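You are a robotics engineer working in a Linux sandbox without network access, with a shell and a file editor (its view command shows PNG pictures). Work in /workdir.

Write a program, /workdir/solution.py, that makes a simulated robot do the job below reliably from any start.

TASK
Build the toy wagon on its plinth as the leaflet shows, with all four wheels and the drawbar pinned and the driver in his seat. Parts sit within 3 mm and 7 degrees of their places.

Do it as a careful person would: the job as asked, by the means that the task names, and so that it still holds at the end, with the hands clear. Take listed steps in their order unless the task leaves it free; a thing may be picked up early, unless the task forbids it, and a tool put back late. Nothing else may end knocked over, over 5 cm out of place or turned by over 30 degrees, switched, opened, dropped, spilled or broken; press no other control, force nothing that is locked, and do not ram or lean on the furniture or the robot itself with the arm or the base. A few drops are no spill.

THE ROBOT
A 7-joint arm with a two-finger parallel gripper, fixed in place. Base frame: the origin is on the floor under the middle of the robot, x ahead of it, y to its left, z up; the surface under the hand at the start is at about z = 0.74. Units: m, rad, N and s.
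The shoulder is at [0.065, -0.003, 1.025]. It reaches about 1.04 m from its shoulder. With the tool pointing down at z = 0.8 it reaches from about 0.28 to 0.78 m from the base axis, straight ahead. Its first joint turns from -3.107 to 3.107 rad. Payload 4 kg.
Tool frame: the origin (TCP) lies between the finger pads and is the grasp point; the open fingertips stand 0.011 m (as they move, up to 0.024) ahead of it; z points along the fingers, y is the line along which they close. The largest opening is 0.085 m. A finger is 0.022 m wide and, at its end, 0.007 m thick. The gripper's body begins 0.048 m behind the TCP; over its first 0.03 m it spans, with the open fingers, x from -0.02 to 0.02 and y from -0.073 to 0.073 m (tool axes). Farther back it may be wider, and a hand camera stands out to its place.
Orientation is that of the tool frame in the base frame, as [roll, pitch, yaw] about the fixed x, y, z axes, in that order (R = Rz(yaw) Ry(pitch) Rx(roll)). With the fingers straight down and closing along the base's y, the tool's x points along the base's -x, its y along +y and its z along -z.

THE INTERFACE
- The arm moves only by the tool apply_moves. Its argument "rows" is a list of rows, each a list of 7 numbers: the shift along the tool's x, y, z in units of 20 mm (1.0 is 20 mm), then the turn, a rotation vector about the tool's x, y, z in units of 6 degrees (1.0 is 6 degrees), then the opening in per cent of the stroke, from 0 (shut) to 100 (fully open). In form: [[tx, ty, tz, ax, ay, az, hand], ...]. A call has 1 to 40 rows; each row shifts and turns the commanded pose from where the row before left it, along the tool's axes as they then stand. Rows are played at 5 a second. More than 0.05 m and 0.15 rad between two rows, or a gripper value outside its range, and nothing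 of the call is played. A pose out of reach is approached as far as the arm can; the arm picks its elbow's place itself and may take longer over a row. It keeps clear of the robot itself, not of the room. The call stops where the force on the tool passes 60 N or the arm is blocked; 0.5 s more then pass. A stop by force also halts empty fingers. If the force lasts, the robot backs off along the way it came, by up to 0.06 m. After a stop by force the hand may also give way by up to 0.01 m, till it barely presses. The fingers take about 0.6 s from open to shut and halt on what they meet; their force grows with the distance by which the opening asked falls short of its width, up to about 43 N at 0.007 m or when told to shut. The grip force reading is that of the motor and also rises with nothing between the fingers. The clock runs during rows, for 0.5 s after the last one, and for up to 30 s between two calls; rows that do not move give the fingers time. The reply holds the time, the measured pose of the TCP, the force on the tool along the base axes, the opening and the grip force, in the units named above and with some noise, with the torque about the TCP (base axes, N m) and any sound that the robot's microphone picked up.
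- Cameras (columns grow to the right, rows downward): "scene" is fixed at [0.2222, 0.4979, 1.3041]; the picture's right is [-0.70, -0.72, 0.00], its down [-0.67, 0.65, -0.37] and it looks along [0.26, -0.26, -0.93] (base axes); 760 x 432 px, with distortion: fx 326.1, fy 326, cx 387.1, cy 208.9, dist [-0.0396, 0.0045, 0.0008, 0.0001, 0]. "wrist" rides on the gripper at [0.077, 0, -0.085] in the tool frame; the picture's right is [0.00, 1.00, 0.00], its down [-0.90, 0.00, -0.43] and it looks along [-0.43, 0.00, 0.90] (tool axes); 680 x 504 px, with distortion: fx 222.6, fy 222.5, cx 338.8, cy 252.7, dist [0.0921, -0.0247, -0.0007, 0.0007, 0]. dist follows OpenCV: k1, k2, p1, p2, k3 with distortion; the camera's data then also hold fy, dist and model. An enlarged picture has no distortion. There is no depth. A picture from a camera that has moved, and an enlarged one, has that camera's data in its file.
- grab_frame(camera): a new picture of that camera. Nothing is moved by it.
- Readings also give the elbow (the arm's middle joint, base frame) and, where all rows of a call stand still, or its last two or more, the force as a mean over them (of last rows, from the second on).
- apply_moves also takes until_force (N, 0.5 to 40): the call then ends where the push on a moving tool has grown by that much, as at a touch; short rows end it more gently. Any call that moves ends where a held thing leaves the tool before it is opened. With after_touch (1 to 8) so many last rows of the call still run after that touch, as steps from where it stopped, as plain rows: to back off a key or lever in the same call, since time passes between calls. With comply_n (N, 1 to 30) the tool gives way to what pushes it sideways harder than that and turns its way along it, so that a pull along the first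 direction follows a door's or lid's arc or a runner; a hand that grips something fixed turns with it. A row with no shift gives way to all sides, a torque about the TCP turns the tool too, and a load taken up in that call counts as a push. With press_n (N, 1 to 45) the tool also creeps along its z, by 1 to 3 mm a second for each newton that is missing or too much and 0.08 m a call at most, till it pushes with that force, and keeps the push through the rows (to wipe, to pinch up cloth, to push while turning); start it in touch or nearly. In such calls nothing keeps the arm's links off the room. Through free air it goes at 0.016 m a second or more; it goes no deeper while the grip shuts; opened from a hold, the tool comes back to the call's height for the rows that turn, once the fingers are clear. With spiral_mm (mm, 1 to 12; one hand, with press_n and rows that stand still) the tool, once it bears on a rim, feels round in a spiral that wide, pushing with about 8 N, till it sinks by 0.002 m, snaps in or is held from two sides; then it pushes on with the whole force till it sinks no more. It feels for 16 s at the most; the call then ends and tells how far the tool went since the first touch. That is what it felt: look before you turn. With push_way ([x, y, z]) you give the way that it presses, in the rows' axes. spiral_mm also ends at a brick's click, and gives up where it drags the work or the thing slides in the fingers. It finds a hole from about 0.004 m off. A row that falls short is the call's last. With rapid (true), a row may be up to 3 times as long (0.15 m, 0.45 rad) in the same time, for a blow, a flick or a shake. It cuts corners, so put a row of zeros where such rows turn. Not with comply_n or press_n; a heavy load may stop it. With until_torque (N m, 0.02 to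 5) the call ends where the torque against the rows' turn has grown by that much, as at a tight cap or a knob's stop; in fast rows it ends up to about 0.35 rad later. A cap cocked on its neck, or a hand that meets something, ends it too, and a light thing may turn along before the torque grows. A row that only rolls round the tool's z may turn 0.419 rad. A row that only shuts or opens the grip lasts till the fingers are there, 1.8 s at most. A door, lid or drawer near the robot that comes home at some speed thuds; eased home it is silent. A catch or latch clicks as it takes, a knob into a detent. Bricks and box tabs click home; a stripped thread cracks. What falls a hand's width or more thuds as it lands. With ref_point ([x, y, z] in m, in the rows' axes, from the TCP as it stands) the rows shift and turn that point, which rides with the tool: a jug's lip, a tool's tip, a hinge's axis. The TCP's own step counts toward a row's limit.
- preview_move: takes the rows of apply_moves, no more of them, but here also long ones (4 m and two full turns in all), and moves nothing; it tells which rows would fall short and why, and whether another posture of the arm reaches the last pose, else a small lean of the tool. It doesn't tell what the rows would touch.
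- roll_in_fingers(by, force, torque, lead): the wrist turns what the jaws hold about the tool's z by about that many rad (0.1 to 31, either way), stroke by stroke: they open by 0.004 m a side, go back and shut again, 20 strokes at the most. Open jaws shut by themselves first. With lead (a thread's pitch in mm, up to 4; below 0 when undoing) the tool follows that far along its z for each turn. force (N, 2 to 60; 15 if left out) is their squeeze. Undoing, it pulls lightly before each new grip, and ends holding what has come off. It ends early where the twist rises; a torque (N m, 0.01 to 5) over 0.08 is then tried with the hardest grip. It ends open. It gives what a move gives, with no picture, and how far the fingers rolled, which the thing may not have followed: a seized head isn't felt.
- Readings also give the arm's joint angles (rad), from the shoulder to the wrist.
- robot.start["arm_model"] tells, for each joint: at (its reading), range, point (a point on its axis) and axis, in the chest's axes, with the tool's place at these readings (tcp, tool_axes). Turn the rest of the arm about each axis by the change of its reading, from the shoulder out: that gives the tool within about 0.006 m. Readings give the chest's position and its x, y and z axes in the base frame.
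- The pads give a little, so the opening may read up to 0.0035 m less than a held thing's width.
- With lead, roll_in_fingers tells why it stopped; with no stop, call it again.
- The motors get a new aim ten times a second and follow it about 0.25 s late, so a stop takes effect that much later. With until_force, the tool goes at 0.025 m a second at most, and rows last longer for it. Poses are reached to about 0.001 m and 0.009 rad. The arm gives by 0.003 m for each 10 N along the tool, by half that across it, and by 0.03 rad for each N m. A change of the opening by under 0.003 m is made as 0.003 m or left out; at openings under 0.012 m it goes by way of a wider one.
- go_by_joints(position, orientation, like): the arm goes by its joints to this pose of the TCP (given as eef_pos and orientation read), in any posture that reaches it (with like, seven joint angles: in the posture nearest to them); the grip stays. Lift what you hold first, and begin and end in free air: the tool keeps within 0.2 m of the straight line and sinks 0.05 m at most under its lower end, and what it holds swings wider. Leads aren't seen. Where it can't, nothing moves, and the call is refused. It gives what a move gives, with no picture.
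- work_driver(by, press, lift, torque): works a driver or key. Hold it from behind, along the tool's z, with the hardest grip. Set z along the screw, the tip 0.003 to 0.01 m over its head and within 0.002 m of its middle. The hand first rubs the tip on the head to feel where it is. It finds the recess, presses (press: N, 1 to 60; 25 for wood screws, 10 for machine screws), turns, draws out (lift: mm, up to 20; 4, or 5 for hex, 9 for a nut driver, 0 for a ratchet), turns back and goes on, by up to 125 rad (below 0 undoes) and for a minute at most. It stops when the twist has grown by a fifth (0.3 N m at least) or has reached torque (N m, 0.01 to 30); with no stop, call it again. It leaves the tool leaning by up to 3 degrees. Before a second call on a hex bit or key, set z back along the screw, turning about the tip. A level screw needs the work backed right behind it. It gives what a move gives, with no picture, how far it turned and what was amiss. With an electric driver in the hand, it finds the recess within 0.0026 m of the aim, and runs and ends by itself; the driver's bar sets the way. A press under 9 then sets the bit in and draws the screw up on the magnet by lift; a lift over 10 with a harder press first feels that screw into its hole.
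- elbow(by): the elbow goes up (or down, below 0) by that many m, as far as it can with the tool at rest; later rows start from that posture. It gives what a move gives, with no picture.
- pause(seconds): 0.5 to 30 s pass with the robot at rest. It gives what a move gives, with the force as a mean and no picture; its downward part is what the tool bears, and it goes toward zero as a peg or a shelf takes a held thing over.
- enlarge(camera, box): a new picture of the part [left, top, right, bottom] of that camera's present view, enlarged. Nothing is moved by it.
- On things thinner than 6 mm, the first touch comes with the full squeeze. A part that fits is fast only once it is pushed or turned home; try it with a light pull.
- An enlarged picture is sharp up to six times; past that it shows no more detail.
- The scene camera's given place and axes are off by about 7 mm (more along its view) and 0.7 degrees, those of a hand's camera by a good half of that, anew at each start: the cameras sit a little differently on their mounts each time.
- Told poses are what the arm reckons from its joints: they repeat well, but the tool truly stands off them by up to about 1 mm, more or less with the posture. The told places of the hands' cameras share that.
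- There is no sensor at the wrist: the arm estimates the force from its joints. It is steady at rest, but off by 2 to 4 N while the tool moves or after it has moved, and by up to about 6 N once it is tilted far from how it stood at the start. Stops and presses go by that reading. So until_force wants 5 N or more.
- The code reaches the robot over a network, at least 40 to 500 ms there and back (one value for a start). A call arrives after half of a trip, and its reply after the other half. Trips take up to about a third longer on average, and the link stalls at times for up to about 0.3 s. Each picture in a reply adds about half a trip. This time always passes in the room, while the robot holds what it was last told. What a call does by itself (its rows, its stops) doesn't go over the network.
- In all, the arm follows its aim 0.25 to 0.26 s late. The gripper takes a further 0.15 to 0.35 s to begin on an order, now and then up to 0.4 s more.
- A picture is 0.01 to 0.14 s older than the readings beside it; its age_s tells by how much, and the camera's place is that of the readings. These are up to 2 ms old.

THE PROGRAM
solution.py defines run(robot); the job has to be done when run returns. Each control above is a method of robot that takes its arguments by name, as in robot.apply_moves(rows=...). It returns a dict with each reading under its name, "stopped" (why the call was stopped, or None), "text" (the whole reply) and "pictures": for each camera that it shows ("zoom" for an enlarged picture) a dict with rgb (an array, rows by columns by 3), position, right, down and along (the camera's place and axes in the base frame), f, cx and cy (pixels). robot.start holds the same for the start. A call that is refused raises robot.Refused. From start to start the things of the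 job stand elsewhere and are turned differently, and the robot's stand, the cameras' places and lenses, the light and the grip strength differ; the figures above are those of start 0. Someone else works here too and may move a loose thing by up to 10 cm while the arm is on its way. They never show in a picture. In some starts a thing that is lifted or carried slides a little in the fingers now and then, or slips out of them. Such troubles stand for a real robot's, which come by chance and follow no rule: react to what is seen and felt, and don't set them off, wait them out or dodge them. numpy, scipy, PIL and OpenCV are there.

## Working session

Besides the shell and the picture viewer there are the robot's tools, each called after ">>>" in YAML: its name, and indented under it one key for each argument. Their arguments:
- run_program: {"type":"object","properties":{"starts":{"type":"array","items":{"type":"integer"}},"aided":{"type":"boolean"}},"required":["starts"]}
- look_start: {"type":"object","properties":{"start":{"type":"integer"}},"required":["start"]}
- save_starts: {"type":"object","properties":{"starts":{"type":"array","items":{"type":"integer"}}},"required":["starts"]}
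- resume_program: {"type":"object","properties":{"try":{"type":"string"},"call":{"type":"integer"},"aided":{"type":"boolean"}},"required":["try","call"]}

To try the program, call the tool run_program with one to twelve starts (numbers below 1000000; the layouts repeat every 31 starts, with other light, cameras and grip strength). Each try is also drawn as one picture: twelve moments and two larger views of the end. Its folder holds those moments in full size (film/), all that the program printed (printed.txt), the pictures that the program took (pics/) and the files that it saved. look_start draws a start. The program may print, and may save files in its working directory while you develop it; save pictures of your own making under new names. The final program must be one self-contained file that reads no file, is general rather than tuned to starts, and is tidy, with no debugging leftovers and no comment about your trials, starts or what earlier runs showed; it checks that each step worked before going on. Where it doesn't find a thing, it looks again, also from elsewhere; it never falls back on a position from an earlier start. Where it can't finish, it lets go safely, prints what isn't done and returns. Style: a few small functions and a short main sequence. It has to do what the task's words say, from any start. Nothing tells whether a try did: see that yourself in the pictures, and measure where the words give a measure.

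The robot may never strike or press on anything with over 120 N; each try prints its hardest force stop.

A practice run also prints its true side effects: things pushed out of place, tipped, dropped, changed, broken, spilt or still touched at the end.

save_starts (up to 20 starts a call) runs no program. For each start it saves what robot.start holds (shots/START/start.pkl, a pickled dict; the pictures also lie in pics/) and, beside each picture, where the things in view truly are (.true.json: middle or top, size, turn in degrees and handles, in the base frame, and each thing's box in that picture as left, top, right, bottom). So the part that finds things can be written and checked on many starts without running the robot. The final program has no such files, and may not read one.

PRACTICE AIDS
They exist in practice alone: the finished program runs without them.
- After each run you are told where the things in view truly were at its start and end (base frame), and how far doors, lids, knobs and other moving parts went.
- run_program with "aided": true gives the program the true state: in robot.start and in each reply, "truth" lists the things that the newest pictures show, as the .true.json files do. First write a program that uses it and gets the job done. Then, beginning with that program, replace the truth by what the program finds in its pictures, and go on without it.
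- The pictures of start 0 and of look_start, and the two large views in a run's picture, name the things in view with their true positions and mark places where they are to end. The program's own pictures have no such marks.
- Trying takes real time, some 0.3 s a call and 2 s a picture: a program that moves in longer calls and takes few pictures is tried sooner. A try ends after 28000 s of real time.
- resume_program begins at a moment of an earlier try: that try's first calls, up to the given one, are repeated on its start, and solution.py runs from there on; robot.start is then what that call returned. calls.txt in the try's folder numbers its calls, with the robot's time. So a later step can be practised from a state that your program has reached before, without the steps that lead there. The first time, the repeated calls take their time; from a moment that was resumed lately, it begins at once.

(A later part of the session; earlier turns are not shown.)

```bash
cd /workdir && cat src/50_bench.py && cat tmp/mc5.py
```

```text
# ---------------------------------------------------------------- what is where

FREE, LEVEL = (6, 6, 6, 12, 12, 12), (5, 5, 0.2, 0.3, 0.3, 10)  # spreads of a part at any pose, and of one at rest
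SURE = 0.5  # the share of a part's edges that has to be seen
INNER_BOARD = Thing(Shape(100).box(*(np.array([BOARD_X, BOARD_Y]) + (5, -5)), (-1, 0)), frame(Z * BOARD))
COCKED = ((7, 11), (9, 21))  # how far out of its hole a stake may stick, and its lean there in degrees


def square(size):
    return np.ones((int(size) | 1,) * 2, np.uint8)


def outline_guesses(kind, view, evidence, pixel, level):
    """For each way that the kind can lie, the poses whose outlines take in most evidence around the pixel."""
    middle = view.at_height(pixel, level + 6)
    scale = 56 * view.grain(middle) / norm(np.ptp(kind.shape.corners, axis=0))
    window = cv2.warpAffine(evidence, np.c_[np.eye(2) * scale, 64 - pixel * scale], (128, 128))
    for up in kind.ups:
        trials = []
        for yaw in range(0, 360, 360 if kind.is_round and up[0] == 0 else 8):
            thing = Thing(kind.shape, kind.lying(up, yaw * DEG, middle - 6 * Z))
            stamp = view.draw(np.zeros((88, 88), np.float32), thing, [kind.colour], pixel - 44 / scale, scale)
            _, merit, _, spot = cv2.minMaxLoc(cv2.matchTemplate(window, stamp, cv2.TM_CCORR))
            shift = view.at_height(pixel + (np.array(spot) - 20) / scale, level + 6) - middle
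            trials.append((merit / scale ** 2, Part(kind, shifted(thing.pose, shift))))
        merits = np.array([trial[0] for trial in trials])
        peaks = np.all([merits >= np.roll(merits, k) for k in range(-6, 7)], axis=0)
        yield from (trials[k] for k in np.flatnonzero(peaks))


def tumbled_guesses(kind, evidence, middle):
    """The poses of any sort about the middle whose outlines take in most evidence in all views."""
    size, chance, windows = norm(np.ptp(kind.shape.corners, axis=0)), np.random.default_rng(0), []
    for view in sorted(evidence, key=lambda view: norm(view.eye - middle))[:2]:
        scale = 56 * view.grain(middle) / size
        corner = view.pixels(middle) - 48 / scale
        window = cv2.warpAffine(evidence[view], np.c_[np.eye(2), -corner] * scale, (96, 96))
        windows.append((view, window, corner, scale))

    def merit(pose):
        thing = Thing(kind.shape, pose @ frame(-kind.shape.middle))
        return sum(np.sum(window * view.draw(0 * window, thing, [kind.colour], *crop))
                   for view, window, *crop in windows)

    def improved(pose, spread):
        steps = chance.normal(size=(20, 2, 3)) * spread * chance.random((20, 2, 1))
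        for shift, turn in steps:
            pose = max(pose, pose @ frame(shift * size / 3, turn), key=merit)
        return pose

    def best_of(poses):
        for count in (20, 14, 10, 8, 6, 4):
            poses = [improved(pose, count / 60) for pose in sorted(poses, key=merit)[-count:]]
        return poses

    rough = best_of([frame(middle, turn) for turn in Rotation.from_quat(chance.normal(size=(500, 4))).as_rotvec()])
    fine = best_of([rough[-1] @ frame(turn=turn) for turn in Rotation.create_group("O").as_rotvec()])
    return [Part(kind, pose @ frame(-kind.shape.middle)) for pose in rough + fine]


def crossing(evidence, view, pixel):
    """The point behind a pixel at which the other views show most evidence too, or None if there is none."""
    points, support = np.array([view.at_height(pixel, height) for height in np.arange(BENCH + 5, 60, 3)]), 0
    for other in (other for other in evidence if other is not view):
        marks = cv2.GaussianBlur(np.maximum(evidence[other], 0), (0, 0), min(5 / other.grain(points[0]), 25))
        support += cv2.remap(marks, np.float32(other.pixels(points[None])), None, cv2.INTER_LINEAR)[0]
    return points[np.argmax(support)] if np.max(support) > 0.15 else None


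def edge_guesses(view, is_bare, level):
    """The lying stakes whose outlines have most edges under them, where the view shows bare wood at that level."""
    logs, trials = np.where(is_bare[..., None], np.log(view.blurred(1.0) + 5), np.nan), []
    logs[[0, -1]] = logs[:, [0, -1]] = np.nan
    middle = view.at_height(view.size / 2, level + 7.5)
    half = int(np.clip(view.size[0] * view.grain(middle) / 2, 40, 280))
    for yaw in np.radians(range(0, 180, 6)):
        plane = frame(middle, Z * yaw) @ frame((-half, -half, 0))
        across, along = (np.minimum(np.nan_to_num(norm(slope)), 0.08)
                         for slope in np.gradient(plan_view(view, logs, plane, 2 * half), axis=(0, 1)))
        sides, steps = cv2.blur(across, (44, 3)), cv2.blur(along, (3, 10))
        merits = np.roll(sides, 8, axis=0) + np.roll(sides, -8, axis=0)
        merits *= np.median([np.roll(steps, at, axis=1) for at in (-34, -22, 22, 34)], axis=0)
        _, merit, _, spot = cv2.minMaxLoc(merits)
        trials.append((merit, STAKE.lying(X, yaw, moved(plane, (*spot, -7.5)))))
    return [pose for merit, pose in sorted(trials, key=lambda trial: -trial[0])[:5] if merit > 0.001]


def coverage(part, evidence):
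    """From 0 to 1, how well a part's outline and the evidence near it cover each other in the views."""
    agreed = disputed = 0
    for view, marks in evidence.items():
        own = view.draw(np.zeros(marks.shape, np.uint8), part, [part.kind.colour])
        gap = cv2.distanceTransform(1 - own, cv2.DIST_L2, 3)
        agreed += np.sum(marks[gap == 0] > 0)
        disputed += np.sum(marks[gap == 0] < 0) + np.sum(marks[(gap > 1) & (gap < 6 / view.grain(part.middle))] > 0)
    return agreed / (agreed + disputed + 1)


class Bench:
    """The jig around the chassis, the parts that have been seen, and the places where they belong."""

    def __init__(self):
        self.chassis = chassis = Thing(CHASSIS, frame())
        self.leaflet = Thing(Shape(100).box((-3, 30), (62, 500), (0, 330)), frame((135, 0, BENCH), Y * 25 * DEG))
        self.floors = [Thing(Shape(100).box(xs, ys, (-thickness, 0)), frame(Z * top)) for xs, ys, top, thickness in (
            ((-96, 96), (-36, 36), 0, 1), (BOARD_X, BOARD_Y, BOARD, 60), ((-250, 400), (-585, 585), BENCH, 200))]
        self.fixtures = [chassis, self.leaflet, Thing(block_shape(73, 43, 23), frame(Z * -40))]
        self.parts, self.holders = [], []
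        for x, y in product((-50, 40), (-195, 195)):
            self.holders += [Slot(WHEEL, self.add_block((x, y, -51), 31.8, 15.9), frame(Z * 19, X * np.pi / 2), Z * 11)]
        for kind, top, half, holes, radius, depth, drop in (
                (STAKE, (-17.5, 322.5, -48), (39, 39), list(product((-22.5, 22.5), repeat=2)), 5.6, 12, 3),
                (PIN, (-130, 305, -34), (13.9, 55.9), [(0, -40), (0, 0), (0, 40)], 3, 26, 8),
                (PIN, (-130, -285, -34), (13.9, 35.9), [(0, -20), (0, 20)], 3, 26, 8)):
            block = self.add_block(top, *half, holes, radius)
            self.holders += [Slot(kind, block, frame((*hole, -depth)), Z * depth, drop) for hole in holes]
        block = self.add_block((-160, -150, -50), 11.9, 31.9, [(0, -18), (0, 18)], 4.5)
        self.holders += [Slot(SEAT, block, frame(), Z * 10, 3)]
        self.homes = {fixture: fixture.pose for fixture in self.fixtures}
        self.places = [
            *(Slot(WHEEL, chassis, frame((x, side * 60.5, AXLE), X * np.pi / 2), Y * side * 39.5)
              for x, side in AXLE_ENDS),
            *(Slot(PIN, chassis, frame((x, side * 77.5, AXLE - 20)), Z * 26, is_tight=True) for x, side in AXLE_ENDS),
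            Slot(DRAWBAR, chassis, frame((*HITCH_HOLE, -21.6)), X * -26),
            Slot(PIN, chassis, frame((*HITCH_HOLE, -26)), Z * 26, is_tight=True),
            *(Slot(STAKE, chassis, frame((*hole, -12)), Z * 12) for hole in STAKE_HOLES),
            *(Slot(RAIL, chassis, frame((37, y, 49.1)), Z * 12) for y in (28, -28)),
            Slot(SEAT, chassis, frame((-52, 0, 0)), Z * 10),
            Slot(DRIVER, chassis, frame((-53, 0, 9)), Z * 9)]

    def add_block(self, top, half_x, half_y, holes=(), radius=0):
        self.fixtures.append(Thing(block_shape(half_x, half_y, top[2] - BOARD, holes, radius), frame(top)))
        return self.fixtures[-1]

    def others(self, *left_out):
        return [thing for thing in self.fixtures + self.parts if thing not in left_out]

    def slot_of(self, part):
        return next((slot for slot in self.places + self.holders if slot.holds(part)), None)

    def is_loose(self, thing):
        return thing in self.parts and not self.slot_of(thing)

    def part_in(self, slot):
        return next((part for part in self.parts if slot.holds(part)), None)

    def is_filled(self, slot):
        part = self.part_in(slot)
        return part is not None and np.all(np.array(slot.offset(part)) < (2.0, 2.2, 6 * DEG))

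    def open_places(self):
        return [slot for slot in self.places if not self.is_filled(slot)]

    def missing(self):
        return [kind for kind in KINDS if sum(part.kind is kind for part in self.parts) < kind.count]

    def evidence(self, view, colour):
        """1 where the view shows the colour and nothing known accounts for it, 0 where it can't tell, else -1."""
        rgb = view.blurred(1.0)
        like, (covered, owned) = likeness(rgb, colour), np.zeros((2, *rgb.shape[:2]), np.uint8)
        if colour == BROWN:
            around = cv2.morphologyEx(rgb[..., 1], cv2.MORPH_CLOSE, square(22 * view.f / (view.eye[2] - BOARD)))
            like = np.minimum(like, np.clip((1 - rgb[..., 1] / (around + 1)) / 0.22, 0, 1))
        if colour == WOOD:
            owned = view.draw(owned + 1, INNER_BOARD, ())
        alike = (WOOD, BROWN, RED, BLUE, YELLOW) if colour in (WOOD, BROWN) else (colour,)
        if WOOD in alike:
            view.draw(view.draw(owned, self.chassis), self.floors[0], None if colour == WOOD else ())
        for thing in (self.leaflet, view.fingers, *(part for part in self.parts if part.kind.colour in alike)):
            view.draw(owned, thing)
        for thing in self.others():
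            view.draw(covered, thing)
        return np.float32(np.maximum(2 * like - 1, covered - 1.0) * (cv2.dilate(owned, square(3 + view.f / 90)) == 0))

    def next_patch(self, view, evidence, tried):
        """The middle of the largest untried patch of evidence that may be a part, and the levels under it, or None."""
        _, _, stats, centres = cv2.connectedComponentsWithStats(
            cv2.morphologyEx(np.uint8(evidence > 0.2), cv2.MORPH_OPEN, square(2 + view.f / 300)))
        for area, pixel in sorted(zip(stats[1:, 4], centres[1:]), key=lambda patch: -patch[0])[:12]:
            points = np.array([view.at_height(pixel, floor.pose[2, 3] + 6) for floor in self.floors])
            levels = [floor.pose[2, 3] for floor, point in zip(self.floors, points) if floor.distance([point]) < 35]
            if self.floors[1].distance([points[1] - 36 * Z]) < -20:
                levels.remove(BENCH)
            if levels and 70 < area * view.grain(points[1]) ** 2 < 12000 and norm(pixel - tried).min() > 3:
                return pixel, levels
        return None

    def identify(self, colour, evidence, view, pixel, levels):
        """The part that explains a patch best in all views: one that rests on a floor, else one at any pose."""
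        guesses = [guess for kind, level in product(KINDS, levels) if kind.colour == colour
                   for guess in outline_guesses(kind, view, evidence[view], pixel, level)]
        guesses = sorted((guess for guess in guesses if self.misfit(guess[1]) < 9), key=lambda guess: -guess[0])
        parts = [self.rated(part, evidence) for merit, part in guesses[:10] if merit > 0.7 * guesses[0][0]]
        if all(part.score < 0.6 for part in parts) and (middle := crossing(evidence, view, pixel)) is not None:
            parts += [self.rated(part, evidence) for kind in self.missing() if kind.colour == colour
                      for part in tumbled_guesses(kind, evidence, middle)]
        return max(parts, key=lambda part: part.score, default=None)

    def rated(self, part, evidence):
        """The part, fitted and scored by its edges, its outline and how it rests on what is around it."""
        gloss = 0.3 * (part.kind is DRIVER)  # the share of a part that may mirror the jig
        part.score = self.measure(part, list(evidence)) * min(coverage(part, evidence) / (1 - gloss), 1)
        part.score /= 1 + (self.misfit(part) / 5) ** 4
        return part

    def stake_on_wood(self, views):
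        """The likeliest stake on the deck or the bench, where it does not stand out in colour."""
        (deck, _, bench), poses, parts = self.floors, [], []
        for view, (floor, cover) in product(views, ((deck, []), (bench, [INNER_BOARD, self.chassis]))):
            bare = view.draw(np.zeros(view.rgb.shape[:2], np.uint8), floor)
            for thing in (view.fingers, *cover, *self.others(self.chassis)):
                if thing.corners[:, 2].max() > floor.pose[2, 3] + 5:
                    view.draw(bare, thing, ())
            poses += edge_guesses(view, cv2.erode(bare, square(3 + view.f / 90)) > 0, floor.pose[2, 3])
        for _ in range(2):
            parts = [Part(STAKE, pose) for pose in poses]
            for part in parts:
                part.score = self.measure(part, views) / (1 + (self.misfit(part) / 3) ** 4)
            parts.sort(key=lambda part: -part.score)
            poses = [part.pose @ frame(Z * along) for part in parts[:2] for along in range(-21, 22, 7)]
        if DEBUG and parts: print('   wood', parts[0].middle.round(1), parts[0].pose[:3, 2].round(2), round(parts[0].score, 2))
        return parts[0] if parts else None

    def misfit(self, part):
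        """How far a part would float above, or sink into, what is around it."""
        return abs(clearance(part.shape.balls, part.pose, self.others(part) + self.floors)[0])

    def measure(self, part, views):
        """Fits a loose part to views from several places, level with what it lies on if that fits too."""
        others = self.others(part)
        part.pose, score = fit(part, views, FREE if len(views) > 1 else LEVEL, others, reach=5)
        rested = self.rested(part)
        if rested is not None:
            pose, level_score = fit(Thing(part.shape, rested), views, LEVEL, others, reach=2)
            if level_score > 0.85 * score:
                part.pose, score = pose, max(score, level_score)
        return score

    def rested(self, part):
        """The part's pose set right onto a floor, or None if it doesn't seem to rest on one."""
        up, kind = part.pose[2, :3], part.kind
        turns = [frame(turn=Z * heading(up) * kind.is_round) @ flip for flip in kind.flips]
        nearest = max(np.vstack([moved(turn, kind.ups) for turn in turns]), key=up.dot)
        pose = frame(part.middle, turn_between(part.pose[:3, :3] @ nearest, Z)) @ shifted(part.pose, -part.middle)
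        foot = Thing(part.shape, pose).corners[:, 2].min()
        level = min((floor.pose[2, 3] for floor in self.floors), key=lambda top: abs(top - foot))
        return shifted(pose, Z * (level - foot)) if nearest @ up > np.cos(7 * DEG) and -5 < foot - level < 3 else None

    def refit(self, host, views, *held):
        """Fits the chassis or a holder as the views show it, and takes along what it holds."""
        home = self.homes[host]
        spread = (1.5, 1.5, 0.1 if host is self.chassis else 0.3, 0.05, 0.05, 0.4)
        pose, score = fit(Thing(host.shape, home), views, spread, [*self.others(host), *held], 3.5, home)
        if DEBUG: print('   host', (pose - self.homes[host])[:3, 3].round(1), round(turn_of(pose)[2] / DEG, 2), round(score, 2))
        if score > SURE:
            for part in [self.part_in(slot) for slot in self.places + self.holders if slot.host is host]:
                if part is not None:
                    part.pose = pose @ inv(host.pose) @ part.pose
            host.pose = pose
        return score > SURE

    def examine(self, slot, views):
        """Notes whether the views show a part in the slot, and how deep it sits."""
        along, across = (3, 0.4) if self.refit(slot.host, views) and slot in self.places else (0.5, 1.5)
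        self.parts = [part for part in self.parts if not slot.holds(part)]
        spread, fits = np.r_[np.where(slot.way, along, across), 2, 2, 2], []
        least = 0.85 * edge_count(Part(slot.kind, slot.pose), views, self.others())
        poses = [shifted(slot.pose, slot.way * out) for out in np.arange(0, slot.depth - 1, 5.5)]
        if slot.kind is STAKE and slot in self.places:
            poses += [slot.pose @ frame(Z * out, way * lean * DEG) for out, lean in COCKED for way in ring(10)]
        for pose in poses:
            part = Part(slot.kind, pose)
            part.pose, part.score = fit(part, views, spread, self.others(), reach=3, least=least)
            fits.append(part)
            if part.score > 0.8 or (len(fits) > 5 and fits[0].score > SURE):
                break
        part = max(fits, key=lambda part: part.score + 0.05 * (part is fits[0]))
        if DEBUG: print('   examine', slot.kind.name, slot.pose[:3, 3].round(), np.round(np.array(slot.offset(part)) / (1, 1, DEG), 1), round(part.score, 2))
        if part.score > SURE and slot.holds(part):
            self.parts.append(part)

    def track(self, views):
        """Follows the loose parts that the views take in, and forgets those that are no longer where they were."""
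        for part in list(filter(self.is_loose, self.parts)):
            others = self.others(part)
            if any(view.shows(part.corners, others).mean() > 0.6 for view in views):
                part.pose, score = fit(part, views, LEVEL, others)
                if DEBUG: print('   track', part.kind.name, part.middle.round(1), round(score, 2))
                if score < SURE:
                    self.parts.remove(part)

    def discover(self, views):
        """Adds the loose parts that the views show. Gives those that are in doubt, the likeliest first."""
        doubts = []
        for colour in (RED, BLUE, YELLOW, BROWN) + (WOOD,) * (STAKE in self.missing()):
            evidence = {view: self.evidence(view, colour) for view in views}
            for view in views:
                tried = [(-99, -99)]
                while patch := self.next_patch(view, evidence[view], tried):
                    tried.append(patch[0])
                    part = self.identify(colour, evidence, view, *patch)
                    if DEBUG and part: print('   blob', part.kind.name, part.middle.round(1), part.pose[2, :3].round(2), round(part.score, 2))
                    if part is not None and part.score > (0.45 if part.kind in self.missing() else 0.6):
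                        self.parts.append(part)
                        evidence = {each: self.evidence(each, colour) for each in views}
                    elif part is not None:
                        doubts.append(part)
        if STAKE in self.missing() and (part := self.stake_on_wood(views)):
            (self.parts if part.score > 0.6 else doubts).append(part)
        return sorted((part for part in doubts if part.score > 0.05), key=lambda part: -part.score)
from phys import *
import multiprocessing as mp
from collections import Counter
# mc5.py upto[,upto] [seeds|N] : virtual closed loop from simulated drops; t transfer, r risky transfer, s shove, u uncover
class Done(Exception): pass
def case(upto,seed):
    pose=pickle.load(open(f'/workdir/data/drops{upto}.pkl','rb'))[seed]; B=scene(seed%31,upto); b=B.bench
    p=Part(b.places[upto].kind,pose); r=b.rested(p)
    if r is not None and b.misfit(Part(p.kind,r))<0.6: p.pose=r
    p.is_close=True; b.parts.append(p); return B,p
def one(a,verbose=False):
    upto,seed=a; B,p=case(upto,seed); b=B.bench; arm=B.arm; slot=b.places[upto]; H=[]; path=[]; true=[p.pose]; t0=time.time()
    if abs(p.middle[1])>225 or p.middle[0]<-228 or b.misfit(p)>3: return seed,'',True,None
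    def transfer(s,g,e):
        H.append('u' if s.part is not p else 'r' if s.costs[:,g].min()>25 else 't')
        if verbose: print(H[-1],s.kind.name,g,s.costs[:,g].min().round(1),s.out.round(),s.tool(g)[:3,2],e.pose[:3,3])
        if s.part is p and not s.slot and way_out(b,p) is None: H.append('B'); raise Setback('boxed')
        s.part.pose=e.slot.pose if e.slot else e.pose; s.part.is_close=True; B.misses.clear()
        if s.part is p: raise Done
        if s.kind is p.kind: b.parts.remove(s.part)
    def follow(poses,**k): path.extend(poses); arm.tool=poses[-1]; return True
    def travel(end,careful=0): path[:]=[shifted(end,careful*Z),end]; arm.tool=end
    def inspect(part):
        key=tuple(i for i,s in enumerate(b.places) if b.part_in(s) not in (None,p))
        out,pen,_=simulate(p.kind,key,[true[-1]],paths=[list(path)]); p.pose=out[0]; r=b.rested(p)
        if r is not None and b.misfit(Part(p.kind,r))<0.6: p.pose=r
        true.append(p.pose); p.is_close=True; H.append('S' if pen[0]>4.5 else 's')
        if verbose: print('  ->',p.middle.round(),p.pose[:3,2].round(2),pen.round(1))
        if abs(p.middle[1])>225: raise Done
        if len(H)>9: raise Setback('many')
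    B.transfer,B.travel,B.inspect,arm.follow=transfer,travel,inspect,follow
    try: B.fill(slot); ok=True
    except Done: ok=True
    except Setback: ok=False
    return seed,''.join(H),ok,(p.pose,tuple(i for i,s in enumerate(b.places) if b.part_in(s) not in (None,p)),time.time()-t0)
def txt(kind,pose): return (str(Part(kind,pose).middle.round().astype(int).tolist())+str((pose[:3,2 if kind.is_round else 0]*10).round().astype(int).tolist())).replace(' ','')
if __name__=='__main__':
  for upto in map(int,sys.argv[1].split(',')):
    t=time.time(); kind=Bench().places[upto].kind; seeds=eval(sys.argv[2]) if len(sys.argv)>2 else 100
    if isinstance(seeds,list) and len(sys.argv)>3:
        lib.DEBUG=True
        for s in seeds: print('CASE',s,txt(kind,case(upto,s)[1].pose)); print(one((upto,s),True)[:3])
        continue
    with mp.Pool(2) as P: Rr=P.map(one,[(upto,s) for s in (range(seeds) if isinstance(seeds,int) else seeds)],1)
    pickle.dump(Rr,open(f'/workdir/data/mc5_{upto}.pkl','wb'))
    print(upto,kind.name,' '.join(f'{h}:{n}' for h,n in Counter(r[1] for r in Rr if r[2]).most_common()),'%.0fs'%(time.time()-t)); F=[r for r in Rr if not r[2]]
    print('  FAIL',len(F),' '.join(f'{r[0]}:{txt(kind,r[3][0])}{r[1]}' for r in F)[:700],flush=True)
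```

```bash
cd /workdir && cat tmp/phys.py && cat src/dev_log.py src/dev_x.py src/dev_drop.py build.sh
```

```text
from t8 import *
from scipy.ndimage import map_coordinates
# crude rigid body simulation of one part (many cases at once) in a fixed scene, with optional moving shut fingers
lib.DEBUG=False
LO=np.array([-260,-250,-82.]); HI=np.array([190,250,125.])
def scene(lay,upto):
    B=world(lay); b=B.bench
    b.parts=[Part(s.kind,s.pose) for s in b.places[:upto]]
    return B
@lru_cache(3)
def grid(key):
    b=Bench()
    if isinstance(key,int): key=tuple(range(key))
    f='/workdir/data/grid.npy'
    if key is not None and not os.path.exists(f): np.save(f,grid(None))
    G=np.full((HI-LO).astype(int)+1,8,np.float32) if key is None else np.load(f)
    for t in (b.others()+b.floors[1:] if key is None else [Part(b.places[k].kind,b.places[k].pose) for k in key]):
        for so in t.shape.solids:
            sh=Shape(); sh.solids=[so]; c=moved(t.pose@so[0],CORNERS*so[1])
            a=np.clip(np.floor(c.min(0)-8-LO),0,G.shape).astype(int); e=np.clip(np.ceil(c.max(0)+9-LO),0,G.shape).astype(int)
            if (e<=a).any(): continue
            for x in range(a[0],e[0],16):
                sl=np.s_[x:min(x+16,e[0]),a[1]:e[1],a[2]:e[2]]; P=np.moveaxis(np.mgrid[sl],0,-1)+LO
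                G[sl]=np.minimum(G[sl],Thing(sh,t.pose).distance(P.reshape(-1,3)).reshape(P.shape[:3]))
    return G
@lru_cache(None)
def body(kind):
    pts=[]
    for pose,h,rnd in kind.shape.solids:
        if rnd:
            zs=np.linspace(-h[2],h[2],int(2*h[2]/3)+2) if h[2]>0.8 else [0]
            p=np.vstack([ring(24 if h[0]<20 else 48)*h[0]+Z*z for z in zs]+[ring(int(r*1.5)+1)*r+Z*s*h[2] for r in np.arange(0,h[0]-2,4) for s in(-1,1)])
        else:
            p=np.array(list(product(*[np.linspace(-a,a,int(2*a/3.5)+2) for a in h]))); p=p[(np.abs(p)>h-1e-6).any(1)]
        pts.append(moved(pose,p))
    pts=np.vstack(pts); T=Thing(kind.shape,frame()); pts=pts[T.distance(pts)>-0.1]
    c=kind.shape.corners; r=np.random.default_rng(0).uniform(c.min(0),c.max(0),(30000,3)); r=r[T.distance(r)<0]; com=r.mean(0)
    if kind.is_round: com[:2]=0
    r-=com; I=np.eye(3)*dot(r,r).mean()-r.T@r/len(r)
    return pts-com,com,np.linalg.inv(I)
FB=[(np.array([0,0,fingertip(0)-19]),np.array([11,7,19.])),(np.array([0,0,fingertip(0)-23.5]),np.array([8,14,16.5])),(np.array([0,0,fingertip(0)-47.5]),np.array([15,32,10.5]))]
def fsdf(p):
    o=np.abs(p[:,None]-np.array([f[0] for f in FB]))-np.array([f[1] for f in FB])
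    return (norm(np.maximum(o,0))+np.minimum(o.max(-1),0)).min(1)
def simulate(kind,upto,poses,v=None,w=None,paths=None,steps=700,dt=0.001,mu=0.9):
    """paths: per case a list of tool poses (same orientation), followed at 0.12 mm a step. Gives poses, largest finger penetration."""
    G=grid(upto); P,com,Ii=body(kind); N=len(poses); poses=np.array(poses)
    R=poses[:,:3,:3].copy(); x=R@com+poses[:,:3,3]; v=np.zeros((N,3)) if v is None else v.copy(); w=np.zeros((N,3)) if w is None else w.copy()
    sdf=lambda q:map_coordinates(G,(q-LO).T,order=1,mode='nearest'); E=np.eye(3)*0.3; worst=np.zeros(N)
    if paths is not None:
        FR=np.array([p[0][:3,:3] for p in paths]); fx=np.array([p[0][:3,3] for p in paths]); legs=[list(np.diff([q[:3,3] for q in p],axis=0)) for p in paths]
        steps=int(max(sum(norm(l) for l in L) for L in legs)/0.12)+450; pen=np.zeros(N); base=np.zeros(N)
    for s in range(steps):
        if paths is not None:
            fv=np.zeros((N,3))
            for i,L in enumerate(legs):
                if L:
                    d=unit(L[0])*min(0.12,norm(L[0])); fv[i]=d/dt; L[0]=L[0]-d
                    if norm(L[0])<1e-6 or (pen[i]>base[i]+3 and len(L)>1): L.pop(0); base[i]=min(pen[i],1.5)
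            fx+=fv*dt
        if s%3==0 and s<250 or s%8==0:
            W=np.einsum('nij,pj->npi',R,P)+x[:,None]; idx=np.clip(np.round(W-LO).astype(int),0,np.array(G.shape)-1)
            m=np.minimum(1.3+(norm(v)+40*norm(w))*dt*8,7.5)[:,None]
            ai,ap=np.nonzero(G[idx[...,0],idx[...,1],idx[...,2]]<m)
            if paths is not None: bi,bp=np.nonzero(fsdf(np.einsum('npi,nij->npj',W-fx[:,None],FR).reshape(-1,3)).reshape(N,-1)<m+1)
        v[:,2]-=9810*dt
        r=np.einsum('kij,kj->ki',R[ai],P[ap]); q=r+x[ai]; d=sdf(q); k=d<0.05+norm(v[ai]+np.cross(w[ai],r))*dt
        ci,r,q,d=ai[k],r[k],q[k],d[k]; n=unit(np.stack([sdf(q+e)-sdf(q-e) for e in E],1)+1e-6*Z); sv=0*n; cap=np.full(len(ci),1e9)
        if paths is not None:
            r2=np.einsum('kij,kj->ki',R[bi],P[bp]); q=np.einsum('ki,kij->kj',r2+x[bi]-fx[bi],FR[bi]); d2=fsdf(q); k=d2<0; c2,r2,q,d2=bi[k],r2[k],q[k],d2[k]
            n2=np.einsum('kij,kj->ki',FR[c2],unit(np.stack([fsdf(q+e)-fsdf(q-e) for e in E],1)+1e-6*Z))
            pen=np.zeros(N); np.maximum.at(pen,c2,-d2); tot=np.bincount(c2,-d2,N); worst=np.maximum(worst,pen)
            ci,r,d,n,sv,cap=np.r_[ci,c2],np.vstack([r,r2]),np.r_[d,d2],np.vstack([n,n2]),np.vstack([sv,fv[c2]]),np.r_[cap,-d2/tot[c2]*pen[c2]*5*9810*dt]
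        if len(ci):
            IW=(R@Ii@R.transpose(0,2,1)); cnt=np.bincount(ci,minlength=N); Ic=IW[ci]
            t1=unit(np.cross(n,(0.3,0.5,0.81))); Bm=np.stack([n,t1,np.cross(n,t1)],1); A=np.cross(r[:,None],Bm); IA=np.einsum('kij,kaj->kai',Ic,A)
            J=np.concatenate([Bm,A],2); MJ=np.concatenate([Bm,IA],2); me=1/dot(J,MJ)/np.maximum(cnt[ci]*0.8,1.5)[:,None]
            tgt=np.einsum('kai,ki->ka',Bm,sv); tgt[:,0]+=np.where(d>0,-d/dt,np.minimum(-0.25*d/dt,150)); lam=np.zeros((len(ci),3)); u=np.hstack([v,w])
            for it in range(12):
                new=lam+me*(tgt-np.einsum('kai,ki->ka',J,u[ci])); new[:,0]=np.clip(new[:,0],0,cap)
                new[:,1:]*=np.minimum(1,mu*new[:,0]/(np.hypot(new[:,1],new[:,2])+1e-9))[:,None]
                du=np.einsum('ka,kai->ki',new-lam,MJ); lam=new
                for j in range(6): u[:,j]+=np.bincount(ci,du[:,j],N)
            v,w=u[:,:3],u[:,3:]*np.where(cnt>0,0.992,1)[:,None]
        x=x+v*dt; R=Rotation.from_rotvec(w*dt).as_matrix()@R
    out=np.tile(np.eye(4),(N,1,1)); out[:,:3,:3]=R; out[:,:3,3]=x-R@com
    return out,worst,norm(v)+20*norm(w)
def drops(upto,N,seed=0):
    r=np.random.default_rng(seed+upto); b=scene(0,upto).bench; kind=b.places[upto].kind; poses=[]
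    slots=[s for i,s in enumerate(b.places) if s.kind is kind and (i==9)==(upto==9)]
    while len(poses)<N:
        s=slots[r.integers(len(slots))]
        p=shifted(s.pose@frame(turn=r.normal(size=3)*0.2),s.way*(s.depth+7)+np.r_[r.normal(size=2)*(25,40),r.uniform(0,50)])
        if clearance(kind.shape.balls,p,b.others()+b.floors)[0]>3: poses.append(p)
    out,_,sp=simulate(kind,upto,poses,r.normal(size=(N,3))*60,r.normal(size=(N,3))*2,steps=1300)
    return out,sp
if __name__=='__main__':
    for upto in map(int,sys.argv[2:]):
        t=time.time(); out,sp=drops(upto,int(sys.argv[1])); b=scene(0,upto).bench; kind=b.places[upto].kind
        pickle.dump(out,open(f'/workdir/data/drops{upto}.pkl','wb'))
        parts=[Part(kind,p) for p in out]
        print(upto,kind.name,'%.0fs'%(time.time()-t),'moving',(sp>30).sum(),'level',sum(b.rested(p) is not None for p in parts),'deck',sum(p.middle[2]>-5 for p in parts),'misfit',np.percentile([b.misfit(p) for p in parts],(50,95,100)).round(1),'|y|',np.percentile([abs(p.middle[1]) for p in parts],(25,50,75,95)).round(),'x>110',sum(p.middle[0]>110 for p in parts),flush=True)
import pickle, time, builtins, traceback
_run = run
RESUME = None      # (run folder, call)
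DROPS = {}
EXPERIMENT = None  # function of the builder
MAX_CALLS, MAX_TIME, MAX_SETBACKS = 1100, 5400, 7
S = dict(n=0, b=None, last=None, truth=[], setbacks=0)
class Watchdog(BaseException): pass
def truth_of(word, near=None):
    o = inv(S['b'].arm.origin)
    T = [(t['name'][:12], moved(o, 1000 * np.array(t['centre'])).round(1), t.get('tilt')) for t in S['truth'] if word in t['name']]
    return T if near is None else min(T, key=lambda t: norm(t[1] - near), default=None)
def restore(robot, folder, call):
    d = pickle.load(open(f'/workdir/runs/{folder}/states.pkl', 'rb'))
    st = [s for s in d['states'] if s['n'] <= call][-1]
    later = [s for s in d['states'] if s['n'] == call + 1]
    st = later[0] if later else st
    class Old: start = d['start']
    S['start'] = d['start']
    arm = Arm(Old); arm.robot = robot; arm.rebase(st['origin']); arm.mount_error = st['err']; arm.white = st['white']
    B = Builder(arm); b = B.bench
    b.parts = [Part(KINDS[k], p) for k, p in st['parts']]
    for f, p in zip(b.fixtures, st['fix']): f.pose = p
    if st['held']:
        k, B.grasp, B.width = st['held']; B.held = Part(KINDS[k], arm.tool @ B.grasp)
    arm.note(robot.pause(seconds=0.5)); arm.asked = 0 if st['held'] else arm.opening
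    return B
def run(robot):
    log = open('log.txt', 'w'); states = []; t0 = time.time(); brief = []
    S['n'] = first = RESUME[1] if RESUME else 0; S['start'] = dict(robot.start)
    def pr(*a):
        line = ' '.join(str(x) for x in a)
        log.write(f"{S['n']:4d} {line}\n"); log.flush()
        if not line.startswith((' ', 'STEP')): brief.append(f"{S['n']}:{line}")
        S['setbacks'] += line.startswith('Setback')
        if S['setbacks'] > MAX_SETBACKS: S['setbacks'] = -99; raise Watchdog('setbacks')
    globals()['print'] = pr
    np.set_printoptions(suppress=True, precision=2, linewidth=200)
    class Spy:
        def __getattr__(self, k):
            f = getattr(robot, k)
            if k in ('start', 'Refused'): return f
            def call(**kw):
                if S['n'] - first > MAX_CALLS or time.time() - t0 > MAX_TIME: raise Watchdog('calls or time')
                if S.get('drop') and k == 'apply_moves' and len(kw['rows']) > 4:
                    S['drop'] = False; rows = [list(x) for x in kw['rows'][:rng.integers(4, 15)]]
                    for x in rows[-3:]: x[6] = min(100, (S['b'].width + 12) / 0.85)
                    f(rows=rows); S['n'] += 1; kw = dict(rows=[[0] * 7]); pr('DROP', S['b'].held.kind.name)
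                    r = dict(f(**kw), stopped='stopped at a made drop')
                else: r = f(**kw)
                S['n'] += 1; S['last'] = r
                if r.get('truth'): S['truth'] = r['truth']
                if r.get('stopped'): pr('      stopped:', str(r['stopped'])[11:60])
                if S['b']:
                    b = S['b']; a = b.arm
                    states.append(dict(n=S['n'], call=k, origin=a.origin, mount=a.mount, err=a.mount_error, white=a.white, opening=a.opening, joints=a.joints,
                        parts=[(KINDS.index(p.kind), p.pose) for p in b.bench.parts], fix=[f.pose for f in b.bench.fixtures],
                        held=b.held and (KINDS.index(b.held.kind), b.grasp, b.width), truth=r.get('truth'),
                        pos=np.array(r['pictures']['zoom']['position']) if k == 'enlarge' else None))
                return r
            return call
    rng = np.random.default_rng(int(robot.start['pictures']['wrist']['rgb'].sum()) if not RESUME else 1)
    lift = Builder.lift
    def spy_lift(self, out):
        lift(self, out); S['drop'] = rng.random() < DROPS.get(self.held.kind.name, 0)
    Builder.lift = spy_lift
    init = Builder.__init__
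    def spy_init(self, *a):
        init(self, *a); S['b'] = self
    Builder.__init__ = spy_init
    try:
        if RESUME: (EXPERIMENT or build)(restore(Spy(), *RESUME))
        else: _run(Spy())
    except Watchdog as w:
        pr('WATCHDOG', w)
    except Exception:
        pr('CRASH', traceback.format_exc()[-700:])
    pickle.dump(dict(states=states, start=S['start']), open('states.pkl', 'wb'))
    builtins.print(' | '.join(brief)[-1500:], f"| {S['n'] - first} calls {time.time()-t0:.0f}s cpu {time.process_time():.0f}s")
RESUME=('041_start0',640)
MAX_CALLS=400; MAX_TIME=2500
DROPS = {'linchpin': 0.07, 'wheel': 0.1, 'stake': 0.2, 'side rail': 0.3, 'drawbar': 0.25, 'seat': 0.35, 'driver': 0.4}
MAX_CALLS, MAX_TIME, MAX_SETBACKS = 1500, 7500, 14
#!/bin/bash
# build.sh [dev files...] ; without dev files the DEBUG lines are left out
cd /workdir
python3 - "$@" <<'P'
import glob,sys
body='\n\n'.join(open(f).read() for f in sorted(glob.glob('src/[0-9]*.py')))
open('lib.py','w').write(body)
if len(sys.argv)==1: body=''.join(l for l in body.splitlines(True) if 'DEBUG' not in l)
open('solution.py','w').write('\n\n'.join([body]+[open(f).read() for f in sys.argv[1:]]))
P
python3 -c "import solution"
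```

```bash
cd /workdir && cat tmp/ed.py && cat tmp/t8.py | head -40 && grep -n "def fit" -A42 src/30_vision.py | head -80
```

```text
def sub(f,a,b,n=1):
    f='/workdir/src/'+f; import glob; f=glob.glob(f+'*')[0]
    s=open(f).read(); assert a in s,(f,a); open(f,'w').write(s.replace(a,b,n))
def cut(f,a,b,new):
    f='/workdir/src/'+f; import glob; f=glob.glob(f+'*')[0]
    s=open(f).read(); i=s.index(a); j=s.index(b,i+1) if b else len(s); open(f,'w').write(s[:i]+new+s[j:])
import sys,os; sys.path.insert(0,'/workdir/tmp')
from lay import *
def world(s):
    arm,T,_=layout(s); B=Builder(arm); b=B.bench
    b.parts=[Part(h.kind,h.pose) for h in b.holders if h.kind in (WHEEL,STAKE)]
    for n,c,tilt,yaw in T:
        k=next((k for k in (PIN,RAIL,DRAWBAR,SEAT,DRIVER) if k.name in n),None)
        if not k: continue
        p=frame(turn=Z*yaw*DEG)@frame(turn=X*tilt*DEG) if k in(PIN,DRIVER) else frame(turn=Z*(yaw+90)*DEG)
        part=Part(k,shifted(p,c-moved(p,k.shape.middle))); r=b.rested(part)
        if r is not None: part.pose=r
        b.parts.append(part)
    return B
def dry(B,verbose=False):
    b=B.bench; n=0; notes=[]
    for slot in b.places:
      for k in range(8):
        if b.is_filled(slot): break
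        parts,tr=B.choose(slot)
        if not parts: notes.append('(missing %s)'%slot.kind.name); b.parts.append(Part(slot.kind,slot.pose)); break
        if tr is None:
            t=time.time(); sh=next(((p,x) for p in parts if b.is_loose(p) and (x:=next(shoves(B.arm,b,p),None))),None)
            if sh:
                p,(st,sf,pr)=sh; sf=sf/2 if pr else sf-5*unit(sf); notes.append('SHOVE %s %s by %s z %s %.0fs'%(p.kind.name,p.middle[:2].round(),sf[:2].round(),st[:3,2].round(1),time.time()-t)); p.pose=shifted(p.pose,sf); continue
            notes.append('NO PLAN %s for %d %s'%(parts[0].kind.name,b.places.index(slot),[(p.middle.round().tolist(),p.pose[:3,2].round(1).tolist()) for p in parts])); b.parts.remove(parts[0]); continue
        a,g,e=tr; n+=1; c=a.costs[:,g].min(),e.costs[:,g].min()
        if verbose or max(c)>13: notes.append('%s%s g%d %s %.0f>%s %.0f'%('ASIDE ' if a.kind is not slot.kind else '',a.kind.name,g,a.part.middle[:2].round().astype(int),c[0],e.pose[:2,3].round().astype(int),c[1]))
        a.part.pose=e.slot.pose if e.slot else e.pose
    return n,notes
if __name__=='__main__':
  lib.DEBUG=False
  for s in map(int,sys.argv[1:]):
    t=time.time(); n,notes=dry(world(s)); print(s,n,'%.0fs'%(time.time()-t),'; '.join(notes),flush=True)
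151:def fit(thing, views, spread, others=(), reach=4.0, pivot=None, least=0):
152-    """Fits a thing's edges to the views, which may disagree a little. spread tells by how much the thing may be off,
153-    in mm and degrees along the pivot's axes. Gives the pose and the share of the edge samples, counted as so many
154-    at least, that lie where they should."""
155-    pivot = frame(thing.middle) if pivot is None else pivot
156-    spread = np.r_[spread[:3], np.radians(spread[3:]), [0.6 if len(views) > 1 else 0.001] * 3 * len(views)]
157-    state, pose = 0 * spread, thing.pose
158-    if not views:
159-        return pose, 0.0
160-    for reach in reaches(reach):
161-        matches = [match_edges(Thing(thing.shape, shifted(pose, slack)), view, others, reach)
162-                   for view, slack in zip(views, state[6:].reshape(-1, 3))]
163-        points, out, gaps, found, grain = (np.concatenate(column) for column in zip(*matches))
164-        if found.sum() < 12:
165-            return thing.pose, 0.0
166-        rows = np.hstack([levers(pivot @ frame(state[:3]), points, out), block_diag(*(match[1] for match in matches))])
167-        step = robust_step(rows[found], gaps[found], 0.06 + 0.4 * grain[found], state, spread, reach)
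168-        state += step
169-        pose = pivot @ frame(state[:3], state[3:6]) @ inv(pivot) @ thing.pose
170-    return pose, np.sum(found & (np.abs(gaps - rows @ step) < 0.3 + 0.8 * grain)) / max(len(found), least)
171-
172-
173-def plan_view(view, picture, pose, size):
174-    """A view's picture laid out on the xy plane of a pose, from its origin on, at one pixel a millimetre."""
175-    y, x = np.indices((size, size))
176-    pixels = view.pixels(moved(pose, np.dstack([x, y, 0 * x])))
177-    return cv2.remap(picture, pixels.astype(np.float32), None, cv2.INTER_LINEAR)
178-
179-
180-def spot_deck(view, height):
181-    """The pose of the deck from the pattern of its holes, or None; height is about where its top is."""
182-    corner = np.round(view.eye[:2]) - 700
183-    plan = plan_view(view, view.blurred(0.7), frame((*corner, height)), 1400)
184-    filled = cv2.morphologyEx(plan, cv2.MORPH_CLOSE, np.ones((17, 17), np.uint8))
185-    dark = (plan[..., 0] < 0.68 * filled[..., 0]) & (filled[..., 0] > 1.25 * filled[..., 2])
186-    _, _, stats, centres = cv2.connectedComponentsWithStats(dark.astype(np.uint8))
187-    centres = centres[(stats[:, 4] > 8) & (stats[:, 2:4].max(axis=1) < 20)] + corner
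188-    if len(centres) < 6:
189-        return None
190-    spots, holes, tree = centres @ (1, 1j), DECK_HOLES @ (1, 1j), cKDTree(centres)
191-    best, pose = 0, None
192-    for a, b in ((1, 4), (2, 3), (3, 6)):
193-        turns = (spots[None] - spots[:, None]) / (holes[b] - holes[a])
--
216:def fit_mount(chassis, views):
217-    """Fits the chassis and the error of the camera's mounting together, to views with the hand turned differently."""
218-    spread = np.array([20, 20, 0.1, 0.004, 0.004, 0.2, 6, 6, 6, 0.015, 0.015, 0.015])
219-    state, start, cameras = np.zeros(12), chassis.pose, [view.camera for view in views]
220-    state[:3], state[6:9] = rough_mount(chassis, views)
221-    for reach in [6.0, *reaches(6.0), 0.5]:
222-        chassis.pose, error, columns = start @ frame(state[:3], state[3:6]), frame(state[6:9], state[9:]), []
223-        for view, camera in zip(views, cameras):
224-            view.camera = camera @ error
225-            points, out, gaps, found, grain = match_edges(chassis, view, (), reach)
226-            rows = np.hstack([levers(chassis.pose, points, out), -levers(view.camera, points, out)])
227-            columns.append((rows, gaps, found, grain))
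228-        rows, gaps, found, grain = (np.concatenate(column) for column in zip(*columns))
229-        state += robust_step(rows[found], gaps[found], 0.4 * grain[found], state, spread, reach)
230-    return error, np.mean(found & (np.abs(gaps) < 0.3 + 0.8 * grain))
```

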